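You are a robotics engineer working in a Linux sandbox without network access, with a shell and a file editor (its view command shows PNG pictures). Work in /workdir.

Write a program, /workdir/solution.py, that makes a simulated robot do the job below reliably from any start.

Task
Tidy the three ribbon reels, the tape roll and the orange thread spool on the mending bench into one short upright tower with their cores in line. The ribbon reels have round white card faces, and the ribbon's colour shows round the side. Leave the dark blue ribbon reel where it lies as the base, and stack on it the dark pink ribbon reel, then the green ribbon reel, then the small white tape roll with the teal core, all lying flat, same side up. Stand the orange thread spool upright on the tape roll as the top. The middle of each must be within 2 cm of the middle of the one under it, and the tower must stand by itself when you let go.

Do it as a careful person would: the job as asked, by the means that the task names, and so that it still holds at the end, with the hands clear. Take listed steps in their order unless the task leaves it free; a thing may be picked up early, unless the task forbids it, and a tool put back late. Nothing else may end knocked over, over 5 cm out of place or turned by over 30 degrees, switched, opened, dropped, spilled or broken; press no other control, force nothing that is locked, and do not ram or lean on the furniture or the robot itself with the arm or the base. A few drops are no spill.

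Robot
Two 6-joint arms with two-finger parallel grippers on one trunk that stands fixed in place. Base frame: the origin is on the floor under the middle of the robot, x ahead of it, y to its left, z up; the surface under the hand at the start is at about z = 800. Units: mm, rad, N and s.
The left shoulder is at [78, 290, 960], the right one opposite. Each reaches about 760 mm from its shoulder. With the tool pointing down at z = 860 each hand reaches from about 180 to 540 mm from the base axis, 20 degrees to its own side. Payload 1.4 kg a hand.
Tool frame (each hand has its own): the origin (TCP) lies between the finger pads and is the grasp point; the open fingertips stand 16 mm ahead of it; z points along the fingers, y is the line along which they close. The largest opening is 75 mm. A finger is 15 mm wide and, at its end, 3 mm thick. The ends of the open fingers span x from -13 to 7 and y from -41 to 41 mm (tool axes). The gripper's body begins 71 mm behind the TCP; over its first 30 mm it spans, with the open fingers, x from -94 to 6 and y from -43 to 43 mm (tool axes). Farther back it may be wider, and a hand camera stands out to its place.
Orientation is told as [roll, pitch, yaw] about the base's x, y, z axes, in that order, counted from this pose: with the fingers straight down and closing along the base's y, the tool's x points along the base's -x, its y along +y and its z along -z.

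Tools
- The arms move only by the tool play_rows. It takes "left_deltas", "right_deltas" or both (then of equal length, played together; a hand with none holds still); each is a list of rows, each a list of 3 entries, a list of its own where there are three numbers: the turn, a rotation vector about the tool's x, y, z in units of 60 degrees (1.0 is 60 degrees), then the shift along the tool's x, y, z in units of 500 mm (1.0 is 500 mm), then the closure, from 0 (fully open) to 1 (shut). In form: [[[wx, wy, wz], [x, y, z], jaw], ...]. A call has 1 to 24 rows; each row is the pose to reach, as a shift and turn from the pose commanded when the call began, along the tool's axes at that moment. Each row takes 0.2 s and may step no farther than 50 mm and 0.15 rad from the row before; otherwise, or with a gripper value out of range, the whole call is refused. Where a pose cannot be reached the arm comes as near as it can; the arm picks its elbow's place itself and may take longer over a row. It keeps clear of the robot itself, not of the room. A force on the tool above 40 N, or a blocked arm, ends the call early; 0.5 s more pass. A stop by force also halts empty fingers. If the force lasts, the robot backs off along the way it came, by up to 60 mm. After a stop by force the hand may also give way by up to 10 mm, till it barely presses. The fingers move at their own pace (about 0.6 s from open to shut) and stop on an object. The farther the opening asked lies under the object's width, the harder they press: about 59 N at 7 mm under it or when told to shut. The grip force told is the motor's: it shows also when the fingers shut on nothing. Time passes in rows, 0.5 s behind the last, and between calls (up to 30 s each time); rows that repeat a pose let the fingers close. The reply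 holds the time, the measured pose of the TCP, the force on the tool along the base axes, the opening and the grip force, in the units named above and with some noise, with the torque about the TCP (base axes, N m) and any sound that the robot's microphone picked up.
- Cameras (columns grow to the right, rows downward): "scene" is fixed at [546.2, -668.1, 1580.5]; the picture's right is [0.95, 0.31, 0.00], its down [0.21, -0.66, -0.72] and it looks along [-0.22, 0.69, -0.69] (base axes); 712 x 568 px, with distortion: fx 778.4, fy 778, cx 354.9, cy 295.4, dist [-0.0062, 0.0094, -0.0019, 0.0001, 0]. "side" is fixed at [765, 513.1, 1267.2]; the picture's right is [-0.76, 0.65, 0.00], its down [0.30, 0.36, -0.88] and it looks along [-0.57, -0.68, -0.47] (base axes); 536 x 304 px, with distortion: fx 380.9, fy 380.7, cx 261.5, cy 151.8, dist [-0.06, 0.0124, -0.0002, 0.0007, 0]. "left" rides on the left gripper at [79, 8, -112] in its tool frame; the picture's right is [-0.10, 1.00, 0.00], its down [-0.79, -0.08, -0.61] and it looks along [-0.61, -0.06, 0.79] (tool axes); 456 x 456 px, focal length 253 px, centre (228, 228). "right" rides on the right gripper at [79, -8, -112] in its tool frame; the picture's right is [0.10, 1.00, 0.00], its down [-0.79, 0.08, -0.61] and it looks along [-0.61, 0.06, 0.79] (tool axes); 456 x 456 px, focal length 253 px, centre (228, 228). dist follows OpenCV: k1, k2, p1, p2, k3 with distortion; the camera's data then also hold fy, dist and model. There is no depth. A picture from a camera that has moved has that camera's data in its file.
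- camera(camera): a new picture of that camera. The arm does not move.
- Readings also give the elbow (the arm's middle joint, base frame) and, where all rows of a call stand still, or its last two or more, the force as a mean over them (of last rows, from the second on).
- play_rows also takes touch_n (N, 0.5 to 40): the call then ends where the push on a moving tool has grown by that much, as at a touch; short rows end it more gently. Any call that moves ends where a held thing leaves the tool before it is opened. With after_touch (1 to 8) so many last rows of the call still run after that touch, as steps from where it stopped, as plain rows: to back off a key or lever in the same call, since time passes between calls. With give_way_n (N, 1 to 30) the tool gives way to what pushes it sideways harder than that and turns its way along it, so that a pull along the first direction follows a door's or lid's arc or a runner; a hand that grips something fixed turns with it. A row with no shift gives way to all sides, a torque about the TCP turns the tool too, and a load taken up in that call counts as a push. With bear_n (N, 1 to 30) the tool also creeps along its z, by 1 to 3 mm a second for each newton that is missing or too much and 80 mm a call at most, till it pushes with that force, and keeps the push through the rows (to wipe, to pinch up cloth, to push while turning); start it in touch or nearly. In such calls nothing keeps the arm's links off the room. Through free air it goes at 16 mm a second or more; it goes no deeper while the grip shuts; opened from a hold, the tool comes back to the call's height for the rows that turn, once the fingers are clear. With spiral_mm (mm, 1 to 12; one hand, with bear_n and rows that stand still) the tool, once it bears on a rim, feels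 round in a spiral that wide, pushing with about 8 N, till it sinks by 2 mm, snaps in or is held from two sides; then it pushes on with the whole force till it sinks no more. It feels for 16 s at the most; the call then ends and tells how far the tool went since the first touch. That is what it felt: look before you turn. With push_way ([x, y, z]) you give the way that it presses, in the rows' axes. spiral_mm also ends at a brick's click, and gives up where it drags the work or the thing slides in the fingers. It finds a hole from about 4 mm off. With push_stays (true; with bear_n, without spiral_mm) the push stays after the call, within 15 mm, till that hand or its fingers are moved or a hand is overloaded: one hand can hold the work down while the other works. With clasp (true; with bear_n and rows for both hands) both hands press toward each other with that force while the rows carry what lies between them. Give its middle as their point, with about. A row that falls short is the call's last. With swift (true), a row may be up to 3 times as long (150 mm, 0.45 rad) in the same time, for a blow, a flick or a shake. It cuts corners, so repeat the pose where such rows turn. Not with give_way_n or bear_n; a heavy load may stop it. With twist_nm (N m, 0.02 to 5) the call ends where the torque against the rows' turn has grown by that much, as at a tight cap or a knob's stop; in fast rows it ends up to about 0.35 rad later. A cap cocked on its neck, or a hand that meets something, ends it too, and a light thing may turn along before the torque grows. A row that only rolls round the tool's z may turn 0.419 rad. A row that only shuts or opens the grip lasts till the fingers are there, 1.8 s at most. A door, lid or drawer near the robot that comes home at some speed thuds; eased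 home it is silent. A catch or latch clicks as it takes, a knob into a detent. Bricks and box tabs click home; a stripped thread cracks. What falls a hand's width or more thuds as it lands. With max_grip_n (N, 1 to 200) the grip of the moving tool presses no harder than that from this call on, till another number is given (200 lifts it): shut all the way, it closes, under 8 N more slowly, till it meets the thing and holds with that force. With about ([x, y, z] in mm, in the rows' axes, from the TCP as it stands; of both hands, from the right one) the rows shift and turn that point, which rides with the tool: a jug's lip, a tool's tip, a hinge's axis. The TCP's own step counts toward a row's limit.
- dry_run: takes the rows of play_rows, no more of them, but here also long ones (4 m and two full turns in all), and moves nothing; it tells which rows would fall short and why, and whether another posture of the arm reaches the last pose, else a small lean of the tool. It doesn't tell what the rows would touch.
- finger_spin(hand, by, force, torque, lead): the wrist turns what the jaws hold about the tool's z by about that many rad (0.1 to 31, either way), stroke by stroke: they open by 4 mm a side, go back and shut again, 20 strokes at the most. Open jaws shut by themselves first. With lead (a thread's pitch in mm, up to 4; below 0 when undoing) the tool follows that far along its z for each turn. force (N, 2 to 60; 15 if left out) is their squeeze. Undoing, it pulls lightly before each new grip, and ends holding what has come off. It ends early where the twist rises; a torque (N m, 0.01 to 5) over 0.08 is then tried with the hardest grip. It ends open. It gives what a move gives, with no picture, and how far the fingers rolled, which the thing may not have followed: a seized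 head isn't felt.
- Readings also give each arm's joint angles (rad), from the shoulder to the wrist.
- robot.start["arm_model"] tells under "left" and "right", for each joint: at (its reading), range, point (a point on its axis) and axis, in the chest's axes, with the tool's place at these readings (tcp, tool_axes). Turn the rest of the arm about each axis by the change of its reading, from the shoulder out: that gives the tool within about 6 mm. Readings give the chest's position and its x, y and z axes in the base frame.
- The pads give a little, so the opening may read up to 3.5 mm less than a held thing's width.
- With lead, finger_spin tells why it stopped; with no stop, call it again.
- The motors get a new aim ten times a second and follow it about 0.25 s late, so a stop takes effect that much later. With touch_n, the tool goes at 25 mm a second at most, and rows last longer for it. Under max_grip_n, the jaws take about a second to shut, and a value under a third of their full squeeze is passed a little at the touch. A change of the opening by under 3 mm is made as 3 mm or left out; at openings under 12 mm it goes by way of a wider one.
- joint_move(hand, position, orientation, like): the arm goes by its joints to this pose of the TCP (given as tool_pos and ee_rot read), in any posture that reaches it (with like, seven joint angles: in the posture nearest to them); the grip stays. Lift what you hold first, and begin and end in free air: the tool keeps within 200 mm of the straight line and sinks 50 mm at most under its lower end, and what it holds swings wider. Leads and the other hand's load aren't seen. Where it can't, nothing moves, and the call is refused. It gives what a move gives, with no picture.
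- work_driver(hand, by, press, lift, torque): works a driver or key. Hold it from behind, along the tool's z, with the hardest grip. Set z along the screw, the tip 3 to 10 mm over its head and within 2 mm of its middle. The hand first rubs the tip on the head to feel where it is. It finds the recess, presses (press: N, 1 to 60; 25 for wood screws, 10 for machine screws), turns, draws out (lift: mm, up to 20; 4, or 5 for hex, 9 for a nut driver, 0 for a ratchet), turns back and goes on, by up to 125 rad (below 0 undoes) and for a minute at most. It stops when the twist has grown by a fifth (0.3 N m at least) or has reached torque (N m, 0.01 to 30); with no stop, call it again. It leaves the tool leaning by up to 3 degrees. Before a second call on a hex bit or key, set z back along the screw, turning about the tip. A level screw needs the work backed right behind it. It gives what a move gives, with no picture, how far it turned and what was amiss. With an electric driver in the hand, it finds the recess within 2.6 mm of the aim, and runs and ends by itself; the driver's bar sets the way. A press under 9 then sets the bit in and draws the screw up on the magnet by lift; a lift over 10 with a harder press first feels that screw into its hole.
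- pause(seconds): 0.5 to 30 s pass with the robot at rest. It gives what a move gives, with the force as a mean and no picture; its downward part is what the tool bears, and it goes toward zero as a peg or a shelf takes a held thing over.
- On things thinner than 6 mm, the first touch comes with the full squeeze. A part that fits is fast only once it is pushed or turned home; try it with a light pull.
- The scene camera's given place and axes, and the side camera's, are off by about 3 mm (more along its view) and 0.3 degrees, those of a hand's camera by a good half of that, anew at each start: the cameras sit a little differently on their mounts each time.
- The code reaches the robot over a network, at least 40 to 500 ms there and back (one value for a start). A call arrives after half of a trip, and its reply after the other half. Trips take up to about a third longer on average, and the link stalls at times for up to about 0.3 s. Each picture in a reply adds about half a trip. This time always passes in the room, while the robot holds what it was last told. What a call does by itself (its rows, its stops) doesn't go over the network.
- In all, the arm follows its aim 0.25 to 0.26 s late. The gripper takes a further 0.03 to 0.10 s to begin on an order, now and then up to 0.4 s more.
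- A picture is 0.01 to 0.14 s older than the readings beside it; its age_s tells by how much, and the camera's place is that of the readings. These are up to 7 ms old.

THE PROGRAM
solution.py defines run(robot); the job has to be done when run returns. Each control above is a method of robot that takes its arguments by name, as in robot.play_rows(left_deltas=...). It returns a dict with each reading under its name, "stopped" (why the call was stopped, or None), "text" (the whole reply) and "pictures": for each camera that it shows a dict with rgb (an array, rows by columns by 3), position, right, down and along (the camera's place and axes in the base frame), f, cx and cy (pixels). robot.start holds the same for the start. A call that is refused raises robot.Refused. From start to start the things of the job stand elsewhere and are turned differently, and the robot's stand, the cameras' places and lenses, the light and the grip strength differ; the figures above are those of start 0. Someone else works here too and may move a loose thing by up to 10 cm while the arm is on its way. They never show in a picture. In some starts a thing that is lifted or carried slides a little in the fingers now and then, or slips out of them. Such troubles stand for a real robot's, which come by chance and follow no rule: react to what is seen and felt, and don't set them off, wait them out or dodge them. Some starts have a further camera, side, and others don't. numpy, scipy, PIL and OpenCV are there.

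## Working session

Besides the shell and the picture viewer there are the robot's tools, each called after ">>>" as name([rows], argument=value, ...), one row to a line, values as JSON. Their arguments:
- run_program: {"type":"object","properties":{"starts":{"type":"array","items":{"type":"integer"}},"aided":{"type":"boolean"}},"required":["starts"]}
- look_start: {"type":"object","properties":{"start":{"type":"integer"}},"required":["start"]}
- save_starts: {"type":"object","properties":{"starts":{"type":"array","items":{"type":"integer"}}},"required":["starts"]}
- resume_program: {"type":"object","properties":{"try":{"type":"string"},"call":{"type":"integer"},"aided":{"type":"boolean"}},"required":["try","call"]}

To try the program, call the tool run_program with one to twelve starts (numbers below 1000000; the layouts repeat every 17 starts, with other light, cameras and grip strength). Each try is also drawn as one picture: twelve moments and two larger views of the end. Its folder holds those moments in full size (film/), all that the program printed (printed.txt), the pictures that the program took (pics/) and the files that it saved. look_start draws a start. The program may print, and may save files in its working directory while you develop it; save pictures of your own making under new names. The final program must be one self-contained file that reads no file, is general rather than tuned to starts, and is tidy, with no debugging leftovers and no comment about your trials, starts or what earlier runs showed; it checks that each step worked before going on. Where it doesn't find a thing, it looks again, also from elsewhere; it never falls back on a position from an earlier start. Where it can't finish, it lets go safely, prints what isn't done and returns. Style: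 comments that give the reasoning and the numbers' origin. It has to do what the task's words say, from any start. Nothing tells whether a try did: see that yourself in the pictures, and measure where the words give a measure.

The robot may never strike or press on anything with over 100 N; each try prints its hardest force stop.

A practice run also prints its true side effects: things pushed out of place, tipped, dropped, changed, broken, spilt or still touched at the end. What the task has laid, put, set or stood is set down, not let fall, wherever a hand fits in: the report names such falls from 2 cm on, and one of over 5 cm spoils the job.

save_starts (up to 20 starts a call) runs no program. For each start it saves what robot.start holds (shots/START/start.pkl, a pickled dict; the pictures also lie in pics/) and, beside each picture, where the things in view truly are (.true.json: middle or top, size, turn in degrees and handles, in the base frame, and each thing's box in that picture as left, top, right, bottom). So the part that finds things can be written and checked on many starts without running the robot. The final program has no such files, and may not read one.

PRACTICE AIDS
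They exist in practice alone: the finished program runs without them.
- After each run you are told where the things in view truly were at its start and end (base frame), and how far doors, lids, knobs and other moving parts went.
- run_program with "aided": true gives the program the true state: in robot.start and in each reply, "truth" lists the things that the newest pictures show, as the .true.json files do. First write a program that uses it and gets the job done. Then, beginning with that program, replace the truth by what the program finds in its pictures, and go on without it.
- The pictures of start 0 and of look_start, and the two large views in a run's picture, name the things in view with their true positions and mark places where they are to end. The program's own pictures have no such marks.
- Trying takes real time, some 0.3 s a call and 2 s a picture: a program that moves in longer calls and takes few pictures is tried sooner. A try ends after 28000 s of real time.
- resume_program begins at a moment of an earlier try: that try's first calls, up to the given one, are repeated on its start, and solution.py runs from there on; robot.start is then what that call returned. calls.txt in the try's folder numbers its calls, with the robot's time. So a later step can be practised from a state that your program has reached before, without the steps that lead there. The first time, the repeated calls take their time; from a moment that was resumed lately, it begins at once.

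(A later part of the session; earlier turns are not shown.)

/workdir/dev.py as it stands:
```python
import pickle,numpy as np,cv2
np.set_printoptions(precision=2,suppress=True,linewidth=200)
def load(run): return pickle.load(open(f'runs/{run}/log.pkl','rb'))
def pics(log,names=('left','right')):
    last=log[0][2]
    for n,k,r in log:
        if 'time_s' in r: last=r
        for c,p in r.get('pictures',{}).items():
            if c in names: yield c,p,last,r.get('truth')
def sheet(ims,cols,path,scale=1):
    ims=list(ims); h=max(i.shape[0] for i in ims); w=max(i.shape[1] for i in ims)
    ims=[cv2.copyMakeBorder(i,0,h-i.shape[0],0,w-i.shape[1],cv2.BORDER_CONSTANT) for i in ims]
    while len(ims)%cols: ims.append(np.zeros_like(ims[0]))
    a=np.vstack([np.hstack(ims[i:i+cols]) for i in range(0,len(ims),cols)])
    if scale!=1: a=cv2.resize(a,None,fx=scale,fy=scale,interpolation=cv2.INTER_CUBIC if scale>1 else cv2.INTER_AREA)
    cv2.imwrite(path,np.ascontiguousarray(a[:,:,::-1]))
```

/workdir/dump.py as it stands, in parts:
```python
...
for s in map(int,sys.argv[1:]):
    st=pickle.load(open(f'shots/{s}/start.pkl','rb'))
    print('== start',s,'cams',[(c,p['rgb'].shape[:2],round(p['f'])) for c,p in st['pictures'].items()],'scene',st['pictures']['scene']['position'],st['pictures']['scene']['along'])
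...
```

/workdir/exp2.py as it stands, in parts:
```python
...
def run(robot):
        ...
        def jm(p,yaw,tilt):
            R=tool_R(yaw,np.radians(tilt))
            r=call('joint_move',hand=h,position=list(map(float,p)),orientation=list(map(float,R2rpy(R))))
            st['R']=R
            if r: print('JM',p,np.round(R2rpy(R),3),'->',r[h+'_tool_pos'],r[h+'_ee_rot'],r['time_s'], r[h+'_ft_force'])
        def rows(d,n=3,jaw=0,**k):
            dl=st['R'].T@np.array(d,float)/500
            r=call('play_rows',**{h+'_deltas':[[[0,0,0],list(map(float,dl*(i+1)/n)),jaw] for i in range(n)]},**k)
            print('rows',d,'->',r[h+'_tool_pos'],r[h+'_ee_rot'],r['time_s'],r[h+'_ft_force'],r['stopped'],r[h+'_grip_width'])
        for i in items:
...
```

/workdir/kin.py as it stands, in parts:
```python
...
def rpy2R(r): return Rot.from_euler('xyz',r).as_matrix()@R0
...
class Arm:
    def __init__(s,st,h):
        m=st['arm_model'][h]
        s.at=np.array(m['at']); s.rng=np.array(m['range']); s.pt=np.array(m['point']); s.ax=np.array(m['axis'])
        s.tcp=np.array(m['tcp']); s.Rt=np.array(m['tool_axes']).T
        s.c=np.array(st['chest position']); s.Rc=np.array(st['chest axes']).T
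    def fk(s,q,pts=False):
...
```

View /workdir/viz/a.png

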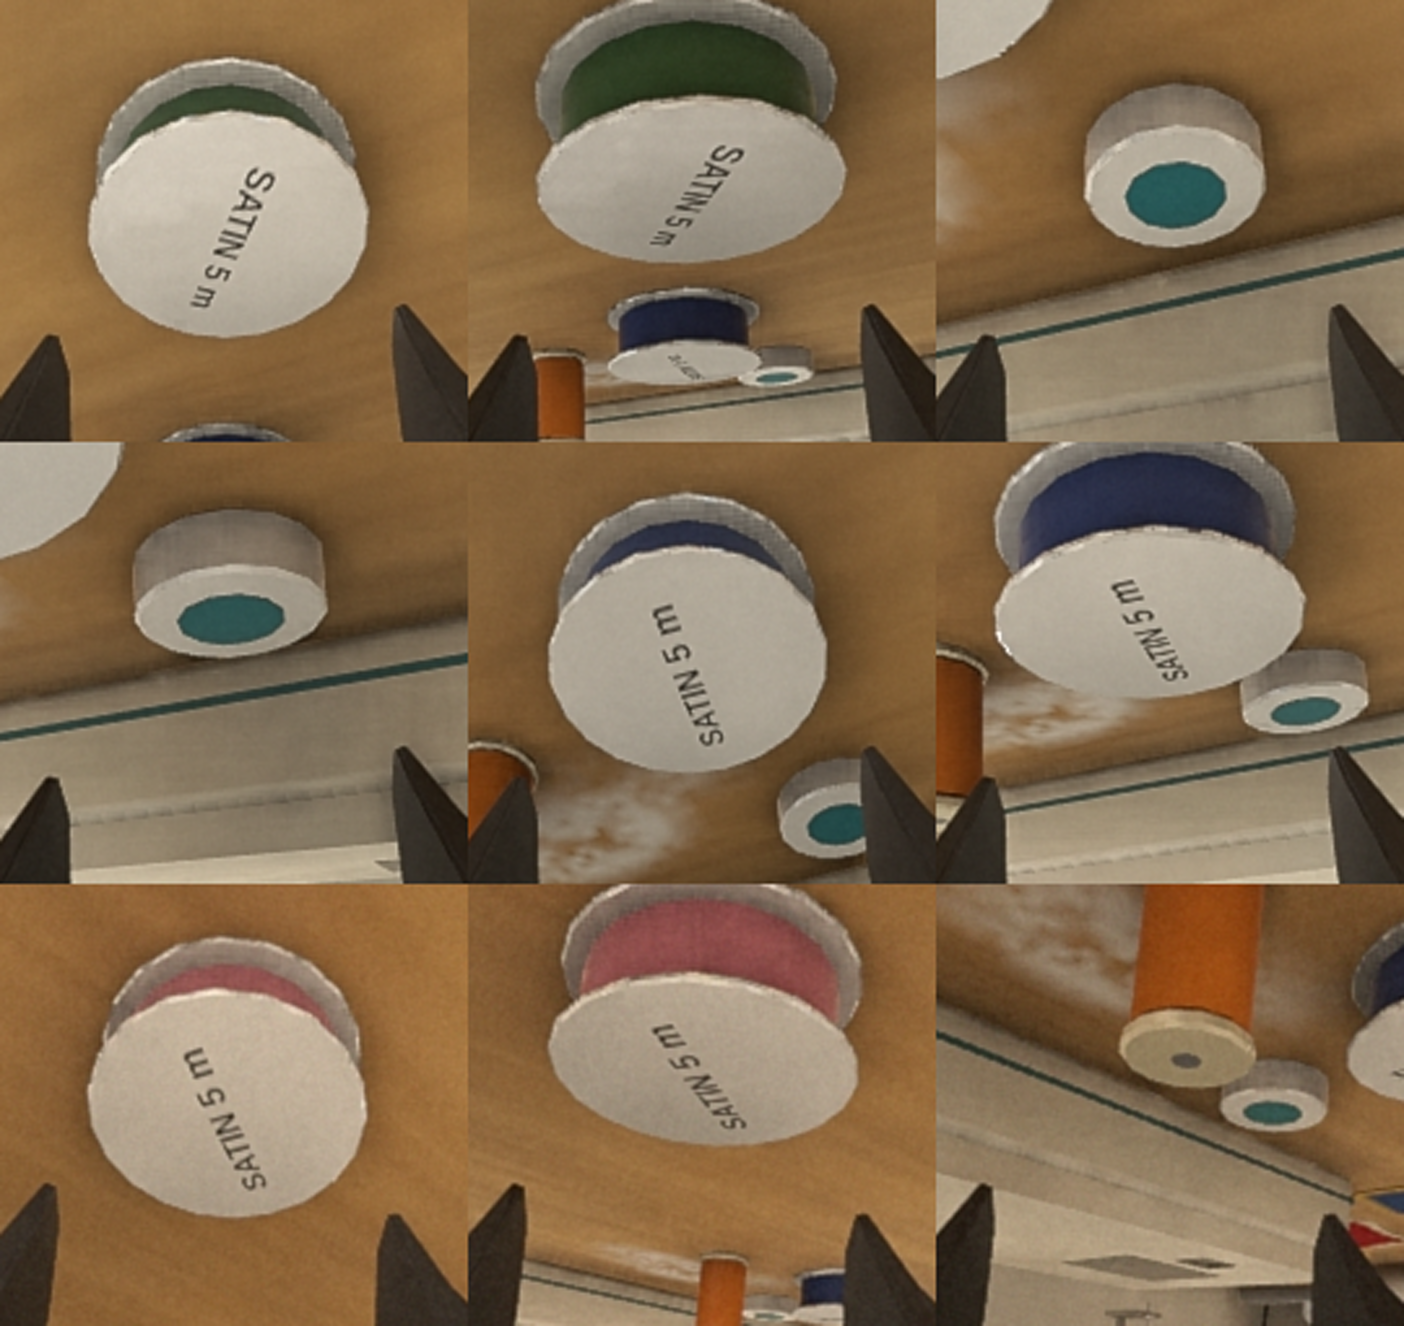

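```bash
cd /workdir; python3 -c "
from dev import *
P=[p['rgb'] for c,p,_,_ in pics(load('003_start14'),('left',))]
P=P[-3:]
ims=[]
for im in (P[2],P[0],P[1]):
    g=(255*(im/255.)**0.5).astype(np.uint8)[170:400]
    g=cv2.resize(g,None,fx=3,fy=3,interpolation=cv2.INTER_CUBIC)
    for x in range(0,456,20):
        cv2.line(g,(x*3+1,0),(x*3+1,8),(255,0,0)); cv2.putText(g,str(x),(x*3,20),0,.4,(255,0,0))
    for y in range(180,400,20):
        cv2.line(g,(0,(y-170)*3+1),(8,(y-170)*3+1),(255,0,0)); cv2.putText(g,str(y),(10,(y-170)*3+4),0,.4,(255,0,0))
    ims.append(g)
sheet(ims[:2],1,'viz/a.png')
"
```

```text
(no output)
```

View /workdir/viz/a.png

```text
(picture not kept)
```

```bash
cd /workdir; cat > fing.py <<'E'
from dev import *
from kin import *
from scipy.ndimage import map_coordinates, gaussian_filter1d
def mount(p,r,h):
    R=rpy2R(r[h+'_ee_rot']); t=np.array(r[h+'_tool_pos'])
    return R.T@(p['position']-t), R.T@np.c_[p['right'],p['down'],p['along']]
M={}
for h in ('left','right'):
    ms=[]
    for s in range(17):
        st=pickle.load(open(f'shots/{s}/start.pkl','rb')); ms.append(mount(st['pictures'][h],st,h))
    M[h]=(np.mean([m[0] for m in ms],0),np.mean([m[1] for m in ms],0))
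    print(h,M[h][0],np.std([m[0] for m in ms],0),np.round(M[h][1].T,4).tolist(), st['pictures'][h]['f'])
def proj(h,P):
    q=(P-M[h][0])@M[h][1]; return np.stack([253.1*q[...,0]/q[...,2]+228,253.1*q[...,1]/q[...,2]+228],-1)
# epipolar planes: contain camera and tool y; parameter = angle in the x-z plane
def edges(h,img,phi,w):
    g=img.astype(float)[...,0]
    c=M[h][0]; d=np.array([-np.sin(phi),0,np.cos(phi)])
    ys=np.arange(-160,160,0.05); D=100.
    P=c+d*D+np.outer(ys-c[1],[0,1,0]); uv=proj(h,P)
    v=map_coordinates(g,[uv[:,1],uv[:,0]],order=1,mode='nearest'); v=gaussian_filter1d(v,4)
    dv=np.gradient(v); dark=v<75
    out=[]
    i0=np.argmin(abs(ys-c[1]*(1-100/140)))
    for sg in (-1,1):
        i=i0
        while 0<i<len(ys)-1 and not dark[i]: i+=sg
        j=i
        while 0<j<len(ys)-1 and dark[j]: j+=sg
        if not 40<j<len(ys)-40: out+= [np.nan]*2; continue
        a=i-30+np.argmax(-sg*dv[i-30:i+30]); b=j-30+np.argmax(sg*dv[j-30:j+30])
        out+=[(ys[a]-c[1])/D,(ys[b]-c[1])/D]
    return np.array(out)
if __name__=='__main__':
  res={}
  for run in ('003_start5','003_start9','003_start14'):
    for h in ('left','right'):
        P=[(p,r) for c,p,r,_ in pics(load(run),(h,))][-4:]
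        for ph in (30.5,31,32,34,36,38,42,46,50,53,55):
            phi=np.radians(ph); c=M[h][0]
            e0=edges(h,P[0][0]['rgb'],phi,75); e1=edges(h,P[1][0]['rgb'],phi,38)
            dw=(P[0][1][h+'_grip_width']-P[1][1][h+'_grip_width'])/2
            D=dw/abs(e0-e1); y=c[1]+e0*D
            res.setdefault(ph,[]).append(np.c_[c[0]-np.sin(phi)*D,y,c[2]+np.cos(phi)*D])
  for ph,v in res.items():
    m=np.nanmedian(v,0); print(ph,'inner-',m[0],'outer-',m[1],'inner+',m[2],'outer+',m[3])
E
python3 fing.py 2>&1 | grep -v Warn
```

```text
  D=dw/abs(e0-e1); y=c[1]+e0*D
left [  79.01    7.77 -111.72] [0.37 0.48 0.21] [[-0.0973, 0.9953, -0.0002], [-0.7867, -0.077, -0.6125], [-0.6096, -0.0594, 0.7905]] 253.1
right [  79.03   -7.85 -112.43] [0.76 0.7  0.14] [[0.0975, 0.9952, -0.0001], [-0.7869, 0.0771, -0.6123], [-0.6094, 0.0598, 0.7906]] 253.1
30.5 inner- [  2.18 -38.91  18.04] outer- [  5.34 -42.92  12.79] inner+ [ 2.68 36.22 17.52] outer+ [ 4.55 40.46 14.59]
31 inner- [  1.2  -38.92  17.1 ] outer- [  5.4  -43.36  10.12] inner+ [ 1.23 36.11 17.38] outer+ [ 5.52 40.55 10.24]
32 inner- [ -1.69 -38.78  17.08] outer- [  5.67 -44.11   4.96] inner+ [-2.02 36.28 17.62] outer+ [ 5.54 41.28  5.32]
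34 inner- [ -6.31 -38.3   14.77] outer- [  5.33 -45.08  -3.11] inner+ [-6.83 36.89 15.3 ] outer+ [ 5.65 43.2  -3.14]
36 inner- [-10.85 -38.52  11.62] outer- [  5.84 -47.07 -11.36] inner+ [-11.03  36.76  11.87] outer+ [  5.66  45.08 -10.76]
38 inner- [-13.96 -38.48   6.93] outer- [  5.88 -49.71 -18.37] inner+ [-14.72  36.99   7.91] outer+ [  5.71  47.32 -18.37]
42 inner- [-22.25 -39.41   0.39] outer- [  1.04 -58.93 -25.13] inner+ [-21.49  36.8   -0.45] outer+ [  5.77  52.58 -30.73]
46 inner- [-28.95 -39.32  -7.88] outer- [  5.51 -59.87 -41.44] inner+ [-28.53  37.4   -8.16] outer+ [  5.99  57.04 -41.46]
50 inner- [-35.58 -39.62 -15.92] outer- [  6.15 -61.83 -50.58] inner+ [-49.24  41.51  -4.45] outer+ [  4.92  60.85 -49.9 ]
53 inner- [-42.5  -40.61 -20.39] outer- [  5.77 -63.12 -56.53] inner+ [-1036.62    37.71   728.62] outer+ [  5.6   61.35 -57.1 ]
55 inner- [-46.08 -40.03 -24.13] outer- [  5.44 -63.02 -60.55] inner+ [-3709.56    84.65  2540.71] outer+ [  2.72  60.89 -58.3 ]
```

```bash
cd /workdir; cat > p0_head.py <<'E'
"""Stack three ribbon reels, a tape roll and a thread spool into one tower.

The fixed cameras say roughly where each thing is. The arms read their own pose
some millimetres and several degrees wrong, while a reel leaves the open fingers
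only 4 mm a side, so every grip and every set-down is steered by the hand's own
camera: the known outline of the thing is fitted to the picture, which gives its
place and the true vertical as seen from the fingers. Units: mm, rad, N.
"""
from collections import namedtuple

import cv2
import numpy as np
from scipy.spatial.transform import Rotation

E
cat > p1_vision.py <<'E'
BENCH_Z = 800.0
UP = np.array([0.0, 0.0, 1.0])

# ---------------------------------------------------------------- geometry

def unit(v):
    return v / np.linalg.norm(v)


def turn(vector):
    return Rotation.from_rotvec(vector).as_matrix()


def turn_vector(matrix):
    return Rotation.from_matrix(matrix).as_rotvec()


def swing(a, b):
    """Rotation vector of the shortest turn from direction a to direction b."""
    normal = np.cross(a, b)
    sine = np.linalg.norm(normal)
    return normal * np.arctan2(sine, a @ b) / sine if sine > 1e-9 else np.zeros(3)


def apart(a, b):
    """Distance as seen from above."""
    return float(np.hypot(a[0] - b[0], a[1] - b[1]))


def ring(count):
    angles = np.arange(count) * 2 * np.pi / count
    return np.stack([np.cos(angles), np.sin(angles), np.zeros(count)], axis=1)


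# ---------------------------------------------------------------- the things

# A cue is a mix of red, green and blue, and whether a part has more (+1) or less
# (-1) of it than its surroundings. Wood is poor in blue, so blue marks white card.
WHITE = ((0.0, 0.0, 1.0), 1)
RIBBON = ((0.0, 1.0, 0.0), -1)
TEAL = ((1.0, 0.0, 0.0), -1)
ORANGE = ((1.0, -0.5, -0.5), 1)

# Every thing is a set of coaxial cylinders; heights count from its underside.
# The sizes are measured in close pictures.
Part = namedtuple("Part", "radius low high cue")
Shape = namedtuple("Shape", "radius height parts")
REEL = Shape(33.5, 24.0, (Part(33.0, 22.5, 24.0, WHITE), Part(28.0, 1.5, 22.5, RIBBON),
                          Part(33.0, 0.0, 1.5, WHITE)))
TAPE = Shape(21.0, 13.0, (Part(20.7, 0.0, 13.0, WHITE), Part(11.5, 13.0, 13.0, TEAL)))
SPOOL = Shape(15.0, 50.0, (Part(14.7, 47.5, 50.0, WHITE), Part(13.2, 2.5, 47.5, ORANGE),
                           Part(14.7, 0.0, 2.5, WHITE)))

# A thing in space: the middle of its underside and the direction of its core.
Body = namedtuple("Body", "shape foot axis")


def middle(body):
    return body.foot + body.axis * body.shape.height / 2


def top(body):
    return body.foot + body.axis * body.shape.height


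def outline(body, part, eye):
    """Points on a part's outline as seen from eye, and the outline's direction there."""
    spokes = ring(int(np.clip(2 * part.radius, 28, 64))) @ turn(swing(UP, body.axis)).T
    rise = (eye - body.foot) @ body.axis
    aside = eye - body.foot - rise * body.axis
    facing = spokes @ aside > part.radius
    points, directions = [], []
    for level, cap_seen in ((part.high, rise > part.high), (part.low, rise < part.low)):
        rim = spokes[facing != cap_seen]
        points.append(body.foot + level * body.axis + part.radius * rim)
        directions.append(np.cross(body.axis, rim))
    distance = np.linalg.norm(aside)
    if distance > part.radius:
        levels = np.arange(part.low + 3, part.high - 2, 3.0)
        for sign in (-1, 1):
            spoke = turn(sign * np.arccos(part.radius / distance) * body.axis) @ aside / distance
            points.append(body.foot + part.radius * spoke + np.outer(levels, body.axis))
            directions.append(np.tile(body.axis, (len(levels), 1)))
    return np.vstack(points), np.vstack(directions)


def behind(body, part, eye, points, margin):
    """Which points a part, widened by margin, hides from eye."""
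    rays = points - eye
    rise, climb = (eye - body.foot) @ body.axis, rays @ body.axis
    aside, drift = eye - body.foot - rise * body.axis, rays - np.outer(climb, body.axis)
    a, b = np.sum(drift ** 2, axis=1) + 1e-9, drift @ aside
    square = b ** 2 - a * (aside @ aside - (part.radius + margin) ** 2)
    root = np.sqrt(np.maximum(square, 0))
    climb = np.where(np.abs(climb) < 1e-9, 1e-9, climb)
    ends = np.sort([(part.low - rise) / climb, (part.high - rise) / climb], axis=0)
    enter = np.maximum(np.maximum((-b - root) / a, ends[0]), 0)
    leave = np.minimum((-b + root) / a, ends[1])
    return (square > 0) & (enter < leave) & (enter < 1 - 1.0 / np.linalg.norm(rays, axis=1))


# ---------------------------------------------------------------- pictures

class View:
    """A picture with its camera. covered(points) tells what the robot's own hand hides."""

    def __init__(self, picture, eye=None, axes=None, covered=None):
        self.rgb = cv2.GaussianBlur(picture["rgb"].astype(np.float32), (0, 0), 0.6)
        self.eye = np.array(picture["position"], float) if eye is None else eye
        self.axes = (np.column_stack([picture[k] for k in ("right", "down", "along")])
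                     if axes is None else axes)
        self.focal = np.array([picture["f"], picture.get("fy", picture["f"])])
        self.centre = np.array([picture["cx"], picture["cy"]])
        self.dist = picture.get("dist", np.zeros(5))
        self.covered = covered
        self.mixes = {}

    def project(self, points):
        local = (points - self.eye) @ self.axes
        x, y = (np.clip(local[..., i] / np.maximum(local[..., 2], 1.0), -2, 2) for i in (0, 1))
        k1, k2, p1, p2, k3 = self.dist
        r2 = x * x + y * y
        gain = 1 + r2 * (k1 + r2 * (k2 + r2 * k3))
        bent = np.stack([x * gain + 2 * p1 * x * y + p2 * (r2 + 2 * x * x),
                         y * gain + p1 * (r2 + 2 * y * y) + 2 * p2 * x * y], axis=-1)
        return bent * self.focal + self.centre

    def shows(self, points, others=()):
        pixels = self.project(points)
        seen = np.all((pixels > 2) & (pixels < np.array(self.rgb.shape[1::-1]) - 3), axis=-1)
        if self.covered:
            seen &= ~self.covered(points)
        for other in others:
            hull = Part(other.shape.radius, 0.0, other.shape.height, None)
            seen &= ~behind(other, hull, self.eye, points, 1.5)
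        return seen

    def sample(self, pixels, cue=None):
        """Colours, or a cue's amount, at an array of pixels (rows by columns by 2)."""
        if cue and cue not in self.mixes:
            # The offset keeps grain in dark places from looking like contrast.
            self.mixes[cue] = np.maximum(self.rgb @ np.float32(cue[0]), 0) + 25
        return cv2.remap(self.mixes[cue] if cue else self.rgb, pixels.astype(np.float32), None,
                         cv2.INTER_LINEAR, borderMode=cv2.BORDER_REPLICATE)

    def scale(self, point):
        """Pixels per millimetre at a point."""
        return self.focal[0] / max((point - self.eye) @ self.axes[:, 2], 1.0)


def edge_offsets(view, pixels, normals, cue, reach):
    """How far along each outward normal the cue's edge lies, and its relative contrast."""
    steps = np.arange(-np.ceil(2 * reach) - 3, np.ceil(2 * reach) + 3.5) / 2
    profile = view.sample(pixels[:, None] + steps[None, :, None] * normals[:, None], cue)
    fall = cue[1] * (profile[:, :-4] - profile[:, 4:])
    steps = steps[2:-2]
    peaks = (fall[:, 1:-1] >= fall[:, :-2]) & (fall[:, 1:-1] >= fall[:, 2:])
    nearness = np.exp(-0.5 * (steps[1:-1] / reach) ** 2)
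    row = np.arange(len(pixels))
    at = 1 + np.argmax(np.where(peaks, fall[:, 1:-1] * nearness, -1e9), axis=1)
    before, best, after = fall[row, at - 1], fall[row, at], fall[row, at + 1]
    vertex = np.clip((after - before) / np.maximum(4 * best - 2 * before - 2 * after, 1e-6), -1, 1)
    contrast = 2 * best / (profile[row, at] + profile[row, at + 4])
    return steps[at] + vertex / 2, np.where(peaks.any(axis=1), contrast, 0.0)


def match_edges(view, body, others, reach):
    """For the visible outline: points, image normals, offsets to the edges, contrasts."""
    found = []
    for part in body.shape.parts:
        points, directions = outline(body, part, view.eye)
        seen = view.shows(points, others)
        for cover in body.shape.parts:
            if cover is not part and cover.high > cover.low:
                seen &= ~behind(body, cover, view.eye, points, 0.7)
        if not seen.any():
            continue
        points, pixels = points[seen], view.project(points[seen])
        normals = (view.project(points + 0.2 * directions[seen]) - pixels)[:, ::-1] * [1, -1]
        normals /= np.linalg.norm(normals, axis=1, keepdims=True) + 1e-12
        inside = view.project(body.foot + body.axis * (part.low + part.high) / 2)
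        normals *= np.sign(np.sum(normals * (pixels - inside), axis=1, keepdims=True))
        found.append((points, normals, *edge_offsets(view, pixels, normals, part.cue, reach)))
    return [np.concatenate(column) for column in zip(*found)] if found else None


def pixel_gradients(view, points, normals):
    """How far each point's image moves along its normal per millimetre of shift."""
    local = (points - view.eye) @ view.axes
    inward = -np.sum(normals * local[:, :2], axis=1) / local[:, 2]
    return np.column_stack([normals, inward]) * (view.focal[0] / local[:, 2:]) @ view.axes.T


# support: the share of the visible outline that lies on edges; count: how many points do.
Fit = namedtuple("Fit", "body support count")
MIN_CONTRAST = 0.06


def fit(view, guess, slack, lean, others=(), first_reach=5.0):
    """Move a body until its outline lies on the picture's edges.

    slack (mm, along x, y, z) and lean (rad) are how far off the guess may well be;
    first_reach (mm) is how far from the guessed outline edges are looked for at first.
    """
    body = guess
    stiffness = 1 / np.r_[np.broadcast_to(slack, 3), lean, lean, lean] ** 2
    widest = max(first_reach * view.scale(middle(guess)), 2.0)
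    for reach in np.r_[np.geomspace(widest, 2.0, 6), 2.0, 2.0]:
        edges = match_edges(view, body, others, reach)
        if edges is None:
            return Fit(guess, 0.0, 0)
        points, normals, offsets, contrasts = edges
        gradients = pixel_gradients(view, points, normals)
        slopes = np.hstack([gradients, np.cross(points - middle(body), gradients)])
        gone = np.r_[middle(body) - middle(guess), swing(guess.axis, body.axis)]
        trust = np.clip((contrasts - MIN_CONTRAST) / 0.15, 0, 1)
        step = np.zeros(6)
        for _ in range(4):
            # Edges that belong to something else fade out as their misfit grows.
            misfit = (offsets - slopes @ step) / (0.5 * reach)
            weights = trust / (1 + misfit ** 2) ** 2 / (0.4 * reach) ** 2
            step = np.linalg.solve(slopes.T * weights @ slopes + np.diag(stiffness),
                                   slopes.T @ (weights * offsets) - stiffness * gone)
        axis = turn(step[3:]) @ body.axis
        body = Body(body.shape, middle(body) + step[:3] - axis * body.shape.height / 2, axis)
    # The rims are polygons, up to 0.6 mm off a circle.
    allowed = max(1.0, 0.8 * view.scale(middle(body)))
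    good = (np.abs(offsets - slopes @ step) < allowed) & (contrasts > MIN_CONTRAST)
    return Fit(body, float(good.mean()), int(good.sum()))


E
cat > build.sh <<'E'
#!/bin/bash
# lib.py: all parts, for offline tests;  solution.py: the parts plus whatever is named
cat p0_head.py p1_vision.py p2_*.py p3_*.py p4_*.py p5_*.py 2>/dev/null > lib.py
cat lib.py "$@" > solution.py
E
chmod +x build.sh; ./build.sh
cat >> dev.py <<'E'
import json,lib as L
SH={'ribbon reel':'REEL','surgical tape roll':'TAPE','thread spool':'SPOOL'}
def bodies(truth):
    out=[]
    for t in truth:
        if t['name'] in SH:
            s=getattr(L,SH[t['name']]); out.append((L.Body(s,np.array([*t['centre'][:2],t['foot_top_z'][0]],float),L.UP),t))
    return out
def draw(view,bs,sc=2,img=None,col=(255,0,255),others=()):
    im=cv2.resize(np.clip(view.rgb,0,255).astype(np.uint8),None,fx=sc,fy=sc,interpolation=cv2.INTER_CUBIC) if img is None else img
    for b in bs:
        e=L.match_edges(view,b,others,2.)
        if e is None: continue
        for p,o,c in zip(view.project(e[0]),e[2],e[3]):
            cv2.circle(im,tuple(np.round((p+.5)*sc-.5).astype(int).tolist()),1,col if abs(o)<1 and c>.06 else (255,0,0),-1)
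    return im
E
cat > t1.py <<'E'
from dev import *
from kin import rpy2R
rows=[];res={}
ims=[]
for run in ('003_start5','003_start9','003_start14'):
    log=load(run); B=bodies(log[0][2]['truth'])
    for c,p,r,_ in list(pics(log))[2:]:
        v=L.View(p); tcp=np.array(r[c+'_tool_pos'])
        b,t=min(B,key=lambda b:L.apart(b[0].foot,tcp))
        if L.apart(b.foot,tcp)>20: continue
        best=None
        for dx in range(-24,25,8):
          for dy in range(-24,25,8):
            f=L.fit(v,b._replace(foot=b.foot+[dx,dy,0]),30,.1)
            if best is None or f.support>best.support: best=f
        f=best
        Q=L.turn(L.swing(f.body.axis,L.UP)); foot=tcp+Q@(f.body.foot-tcp)
        R=rpy2R(r[c+'_ee_rot']); yaw=np.arctan2(-R[0,1],R[1,1]); Y=L.turn([0,0,-yaw])
        print(run[4:],c[0],t['name'][:6],'h',int(tcp[2]),'tilt',int(-np.degrees(r[c+'_ee_rot'][1])),'sup %.2f'%f.support,'rot',np.round(np.degrees(Y@L.swing(f.body.axis,L.UP))[:2],1),'tcp err',np.round(Y@(b.foot-foot),1))
        e=L.match_edges(v,f.body,(),3.)
        res.setdefault(t['name'],[]).append((v,f.body,t['yaw']))
pickle.dump([(k,[(v.rgb,v.eye,v.axes,b.foot,b.axis,y) for v,b,y in a]) for k,a in res.items()],open('fits.pkl','wb'))
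E
time python3 t1.py
```

```text
start5 l ribbon h 913 tilt 14 sup 0.99 rot [ 1.6 -3. ] tcp err [ 1.3 -3.6  1.4]
start5 l ribbon h 864 tilt 15 sup 0.99 rot [ 1.7 -2.8] tcp err [ 1.2 -4.3  2.9]
start5 l ribbon h 913 tilt 39 sup 0.99 rot [ 0.5 -3.5] tcp err [-1.1 -2.9  6.5]
start5 l ribbon h 864 tilt 40 sup 0.81 rot [ 0.5 -2.7] tcp err [-1.4 -2.8  8.6]
start5 l surgic h 903 tilt 15 sup 0.99 rot [ 1.5 -4.4] tcp err [-4.1 -0.7  6.5]
start5 l surgic h 852 tilt 15 sup 1.00 rot [ 1.6 -4.2] tcp err [-2.8 -0.6  6.2]
start5 l surgic h 902 tilt 39 sup 1.00 rot [ 0.4 -4.1] tcp err [-7.1 -0.5 10.5]
start5 l surgic h 851 tilt 40 sup 0.99 rot [ 0.3 -4.1] tcp err [-5.8 -0.7 10. ]
start5 l ribbon h 914 tilt 15 sup 0.97 rot [ 1.9 -2.9] tcp err [ 3.8 -6.   0.9]
start5 l ribbon h 864 tilt 15 sup 0.99 rot [ 2.1 -2.8] tcp err [ 3.4 -6.5  2.3]
start5 l ribbon h 913 tilt 39 sup 1.00 rot [ 0.7 -3.4] tcp err [ 1.3 -5.5  5.8]
start5 l ribbon h 862 tilt 40 sup 0.81 rot [-0.1 -3.9] tcp err [-0.6 -3.9  7.6]
start5 r ribbon h 913 tilt 14 sup 0.97 rot [0.4 1.3] tcp err [ 2.3 -1.8 -5.4]
start5 r ribbon h 862 tilt 15 sup 0.97 rot [0.3 1.5] tcp err [ 2.1 -2.3 -3.8]
start5 r ribbon h 913 tilt 39 sup 0.94 rot [0.1 1.6] tcp err [ 2.2 -1.9 -6. ]
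start5 r ribbon h 862 tilt 40 sup 0.94 rot [0.2 1.7] tcp err [ 0.9 -2.8 -3.9]
start5 r thread h 939 tilt 15 sup 0.95 rot [0.4 2.9] tcp err [ 3.3 -2.2 -0.8]
start5 r thread h 876 tilt 13 sup 0.99 rot [0.5 3.4] tcp err [ 1.2 -3.2 -1.1]
start5 r thread h 934 tilt 38 sup 1.00 rot [0.1 4.2] tcp err [ 3.  -2.4 -3. ]
start5 r thread h 892 tilt 40 sup 0.93 rot [-0.1  4.3] tcp err [-0.  -2.7 -1.4]
start9 l ribbon h 918 tilt 15 sup 0.99 rot [ 0.2 -1.3] tcp err [ 0.4 -1.5 -0. ]
start9 l ribbon h 864 tilt 15 sup 0.97 rot [ 0.1 -1. ] tcp err [ 0.2 -1.3  1.2]
start9 l ribbon h 913 tilt 39 sup 0.98 rot [-0.8 -1.4] tcp err [-0.8 -0.7  1.9]
start9 l ribbon h 862 tilt 40 sup 0.84 rot [-0.4 -0.8] tcp err [-1.7 -1.6  3.7]
start9 l surgic h 907 tilt 30 sup 1.00 rot [-0.3 -2.1] tcp err [-4.8 -2.4  4.5]
start9 l surgic h 856 tilt 31 sup 1.00 rot [-0.5 -2. ] tcp err [-4.5 -1.9  4.1]
start9 l surgic h 898 tilt 44 sup 1.00 rot [-0.5 -1.8] tcp err [-6.1 -1.8  4.6]
start9 l surgic h 855 tilt 45 sup 1.00 rot [-0.7 -2.1] tcp err [-5.8 -2.1  4.3]
start9 l ribbon h 915 tilt 15 sup 0.98 rot [-0.  -1.1] tcp err [ 1.1  0.4 -0.6]
start9 l ribbon h 866 tilt 15 sup 1.00 rot [ 0.2 -0.8] tcp err [ 1.  -0.1  0.5]
start9 l ribbon h 911 tilt 39 sup 0.93 rot [-0.6 -1. ] tcp err [-0.2 -0.3  1.4]
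start9 l ribbon h 864 tilt 40 sup 0.87 rot [-0.6 -0.7] tcp err [-1.7  0.3  3.5]
start9 r ribbon h 918 tilt 15 sup 0.95 rot [-1.6 -1.1] tcp err [0.9 2.5 1. ]
start9 r ribbon h 863 tilt 15 sup 0.97 rot [-1.6 -1. ] tcp err [1.  2.4 2.3]
start9 r ribbon h 914 tilt 39 sup 0.92 rot [-1.9 -1.3] tcp err [-1.   2.   1.7]
start9 r ribbon h 862 tilt 40 sup 0.91 rot [-1.8 -0.9] tcp err [-1.8  0.7  3.7]
start9 r ribbon h 908 tilt 39 sup 0.88 rot [-1.8 -0.7] tcp err [-1.   2.1  2.5]
start9 r ribbon h 865 tilt 40 sup 0.80 rot [-1.9 -1.1] tcp err [-1.4  2.6  3.6]
start9 r thread h 944 tilt 45 sup 0.96 rot [-2.1 -0.9] tcp err [-2.8  1.1  3.6]
start9 r thread h 893 tilt 45 sup 0.96 rot [-1.9  2.1] tcp err [-3.6  1.3  5.7]
start14 l ribbon h 918 tilt 15 sup 0.98 rot [ 1.6 -2.3] tcp err [ 0.4 -4.3  2.4]
start14 l ribbon h 864 tilt 15 sup 0.96 rot [ 1.7 -2. ] tcp err [-0.3 -4.3  3.6]
start14 l ribbon h 913 tilt 39 sup 0.95 rot [ 1.4 -1.9] tcp err [-2.5 -4.3  5.1]
start14 l ribbon h 862 tilt 40 sup 0.88 rot [ 1.7 -2.2] tcp err [-4.6 -4.5  6.8]
start14 l surgic h 905 tilt 15 sup 1.00 rot [ 1.7 -3.1] tcp err [-6.2 -2.7  8.4]
start14 l surgic h 853 tilt 15 sup 1.00 rot [ 1.6 -3.9] tcp err [-6.1 -1.6  7.6]
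start14 l surgic h 900 tilt 39 sup 1.00 rot [ 1.  -3.8] tcp err [-10.8  -2.1   9.4]
start14 l surgic h 853 tilt 40 sup 0.99 rot [ 1.1 -3.4] tcp err [-9.8 -1.9  9.5]
start14 l ribbon h 917 tilt 30 sup 0.94 rot [ 1.5 -1.7] tcp err [-2.3 -4.5  4.5]
start14 l ribbon h 868 tilt 30 sup 0.86 rot [ 1.4 -1.4] tcp err [-2.8 -4.4  5.6]
start14 l ribbon h 908 tilt 44 sup 0.96 rot [ 1.2 -2.1] tcp err [-4.2 -4.   4.8]
start14 l ribbon h 865 tilt 45 sup 0.77 rot [ 1.6 -1.4] tcp err [-5.7 -4.7  7. ]
start14 r ribbon h 918 tilt 15 sup 0.94 rot [-0.3  0.2] tcp err [ 1.1  0.1 -3. ]
start14 r ribbon h 864 tilt 15 sup 0.98 rot [-0.6  0.9] tcp err [ 1.7  0.3 -1.8]
start14 r ribbon h 913 tilt 39 sup 0.93 rot [-2.3  1.2] tcp err [ 1.1  0.7 -3.5]
start14 r ribbon h 863 tilt 40 sup 0.94 rot [-2.3  0.9] tcp err [-0.2 -0.2 -2. ]
start14 r ribbon h 908 tilt 39 sup 0.94 rot [-2.3  1.2] tcp err [ 0.7 -0.1 -3.4]
start14 r ribbon h 864 tilt 40 sup 0.95 rot [-2.4  1. ] tcp err [-0.2 -1.3 -2.2]
start14 r thread h 944 tilt 45 sup 0.72 rot [-3.3  4.9] tcp err [ 6.9 -2.9 -6.7]
start14 r thread h 894 tilt 45 sup 0.94 rot [-3.1  4.2] tcp err [-2.  -3.5 -1.4]
real	0m44.533s
user	0m43.010s
sys	0m1.000s
```

```bash
cd /workdir; cat > cal.py <<'E'
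from dev import *
from scipy.optimize import least_squares
from scipy.sparse import lil_matrix
import copy
# gather edge observations
obs=[];cams=[]
for run in ('003_start5','003_start9','003_start14'):
    log=load(run); B=bodies(log[0][2]['truth'])
    for c,p,r,_ in list(pics(log))[2:]:
        v=L.View(p); tcp=np.array(r[c+'_tool_pos'])
        v.covered=lambda P,v=v: (lambda u:(u[...,1]>300)|((u[...,1]>185)&((u[...,0]<175)|(u[...,0]>285))))(v.project(P))
        b,t=min(B,key=lambda b:L.apart(b[0].foot,tcp))
        if L.apart(b.foot,tcp)>20: continue
        f=max((L.fit(v,b._replace(foot=b.foot+[dx,dy,0]),30,.1) for dx in (-10,0,10) for dy in (-8,0,8)),key=lambda f:f.support)
        Q=L.turn(L.swing(f.body.axis,L.UP))
        v.eye=b.foot+Q@(v.eye-f.body.foot); v.axes=Q@v.axes
        fits=[]
        for b2,t2 in B:
            oth=[o for o,_ in B if o is not b2]
            g=L.fit(v,b2,20,.05,oth,12)
            if g.support>.8 and g.count>50: fits.append((g.body,b2,t2,oth))
        if len(fits)<2: continue
        for gb,b2,t2,oth in fits:
            for pi,part in enumerate(gb.shape.parts):
                pts,dirs=L.outline(gb,part,v.eye); seen=v.shows(pts,oth)
                for cov in gb.shape.parts:
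                    if cov is not part and cov.high>cov.low: seen&=~L.behind(gb,cov,v.eye,pts,.7)
                if not seen.any(): continue
                pts=pts[seen]; px=v.project(pts); n=(v.project(pts+.2*dirs[seen])-px)[:,::-1]*[1,-1]; n/=np.linalg.norm(n,axis=1,keepdims=True)
                n*=np.sign(np.sum(n*(px-v.project(gb.foot+gb.axis*(part.low+part.high)/2)),1,keepdims=True))
                o,cn=L.edge_offsets(v,px,n,part.cue,2.5); k=cn>.1
                loc=(pts-gb.foot)@L.turn(L.swing(L.UP,gb.axis))
                sp=loc[:,:2]/part.radius; fr=(loc[:,2]-part.low)/max(part.high-part.low,1e-6)*(part.high>part.low)
                obs.append(dict(cam=len(cams),key=(t2['name'],pi),oid=(run,tuple(b2.foot)),foot=b2.foot,sp=sp[k],fr=fr[k],px=(px+n*o[:,None])[k],n=n[k],yaw=t2['yaw']))
        cams.append(v)
keys=sorted({o['key'] for o in obs}); oids=sorted({o['oid'] for o in obs})
x0=np.array([getattr(L,SH[k[0]]).parts[k[1]][:3] for k in keys]).ravel(); nk=len(x0); no=2*len(oids)
def res(x,split=False):
    out=[]
    for o in obs:
        r,lo,hi=x[3*keys.index(o['key']):][:3]
        if o['key']==('surgical tape roll',1): hi=lo
        d=x[nk+2*oids.index(o['oid']):][:2]; cp=x[nk+no+6*o['cam']:][:6]; v=cams[o['cam']]
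        P=o['foot']+np.c_[o['sp']*r+d,lo+o['fr']*(hi-lo)]
        q=(P-v.eye-cp[:3])@(L.turn(cp[3:]/100)@v.axes)
        out.append(np.sum((q[:,:2]/q[:,2:]*v.focal+v.centre-o['px'])*o['n'],1))
    if split: return out
    return np.concatenate(out+[(x[:nk]-x0)/1.5,x[nk:nk+no]/.4,x[nk+no:]/30])
x=np.r_[x0,np.zeros(no+6*len(cams))]
r=least_squares(res,x,loss='soft_l1',f_scale=.5,max_nfev=15)
print(len(cams),'rms',np.std(r.fun))
for i,k in enumerate(keys): print(k,x0[3*i:3*i+3],'->',r.x[3*i:3*i+3])
print(r.x[nk:nk+no].reshape(-1,2).T)
out=res(r.x,True)
A=[];E_=[]
for o,e in zip(obs,out):
    if o['key']==('ribbon reel',0):
        v=cams[o['cam']]; a=np.degrees(np.arctan2(o['sp'][:,1],o['sp'][:,0]))-o['yaw']
        if v.scale(o['foot'])>1: A+=list(a%360);E_+=list(-e/v.scale(o['foot']))
A=np.array(A);E_=np.array(E_)
print(np.array([np.median(E_[(A>=a)&(A<a+15)]) for a in range(0,360,15)]))
E
time python3 cal.py
```

```text
34 rms 0.49971453799399695
('ribbon reel', 0) [33.  22.5 24. ] -> [33.5  22.1  23.19]
('ribbon reel', 1) [28.   1.5 22.5] -> [28.36  2.08 22.5 ]
('ribbon reel', 2) [33.   0.   1.5] -> [33.67  0.44  1.44]
('surgical tape roll', 0) [20.7  0.  13. ] -> [20.84 -0.18 11.42]
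('surgical tape roll', 1) [11.5 13.  13. ] -> [11.62 12.14 13.  ]
('thread spool', 0) [14.7 47.5 50. ] -> [14.02 46.53 49.57]
('thread spool', 1) [13.2  2.5 47.5] -> [12.94  4.77 47.48]
('thread spool', 2) [14.7  0.   2.5] -> [15.03  1.75  2.64]
[[ 1.47 -2.36 -0.05  1.19 -0.83  0.76  0.06  2.08 -0.14 -0.66 -0.03  1.88  0.38 -0.04  0.43]
 [ 0.46  4.45  0.96 -1.21 -1.1   0.82  0.62  1.18 -0.05 -0.05  1.46  1.29 -0.16 -0.76 -1.98]]
[-0.07 -0.05  0.05 -0.04 -0.01 -0.08 -0.06 -0.01  0.02  0.05  0.04  0.02 -0.03 -0.04 -0.02 -0.03 -0.01 -0.03  0.04 -0.05  0.05  0.04 -0.04 -0.06]
real	0m42.509s
user	0m45.357s
sys	0m0.532s
```

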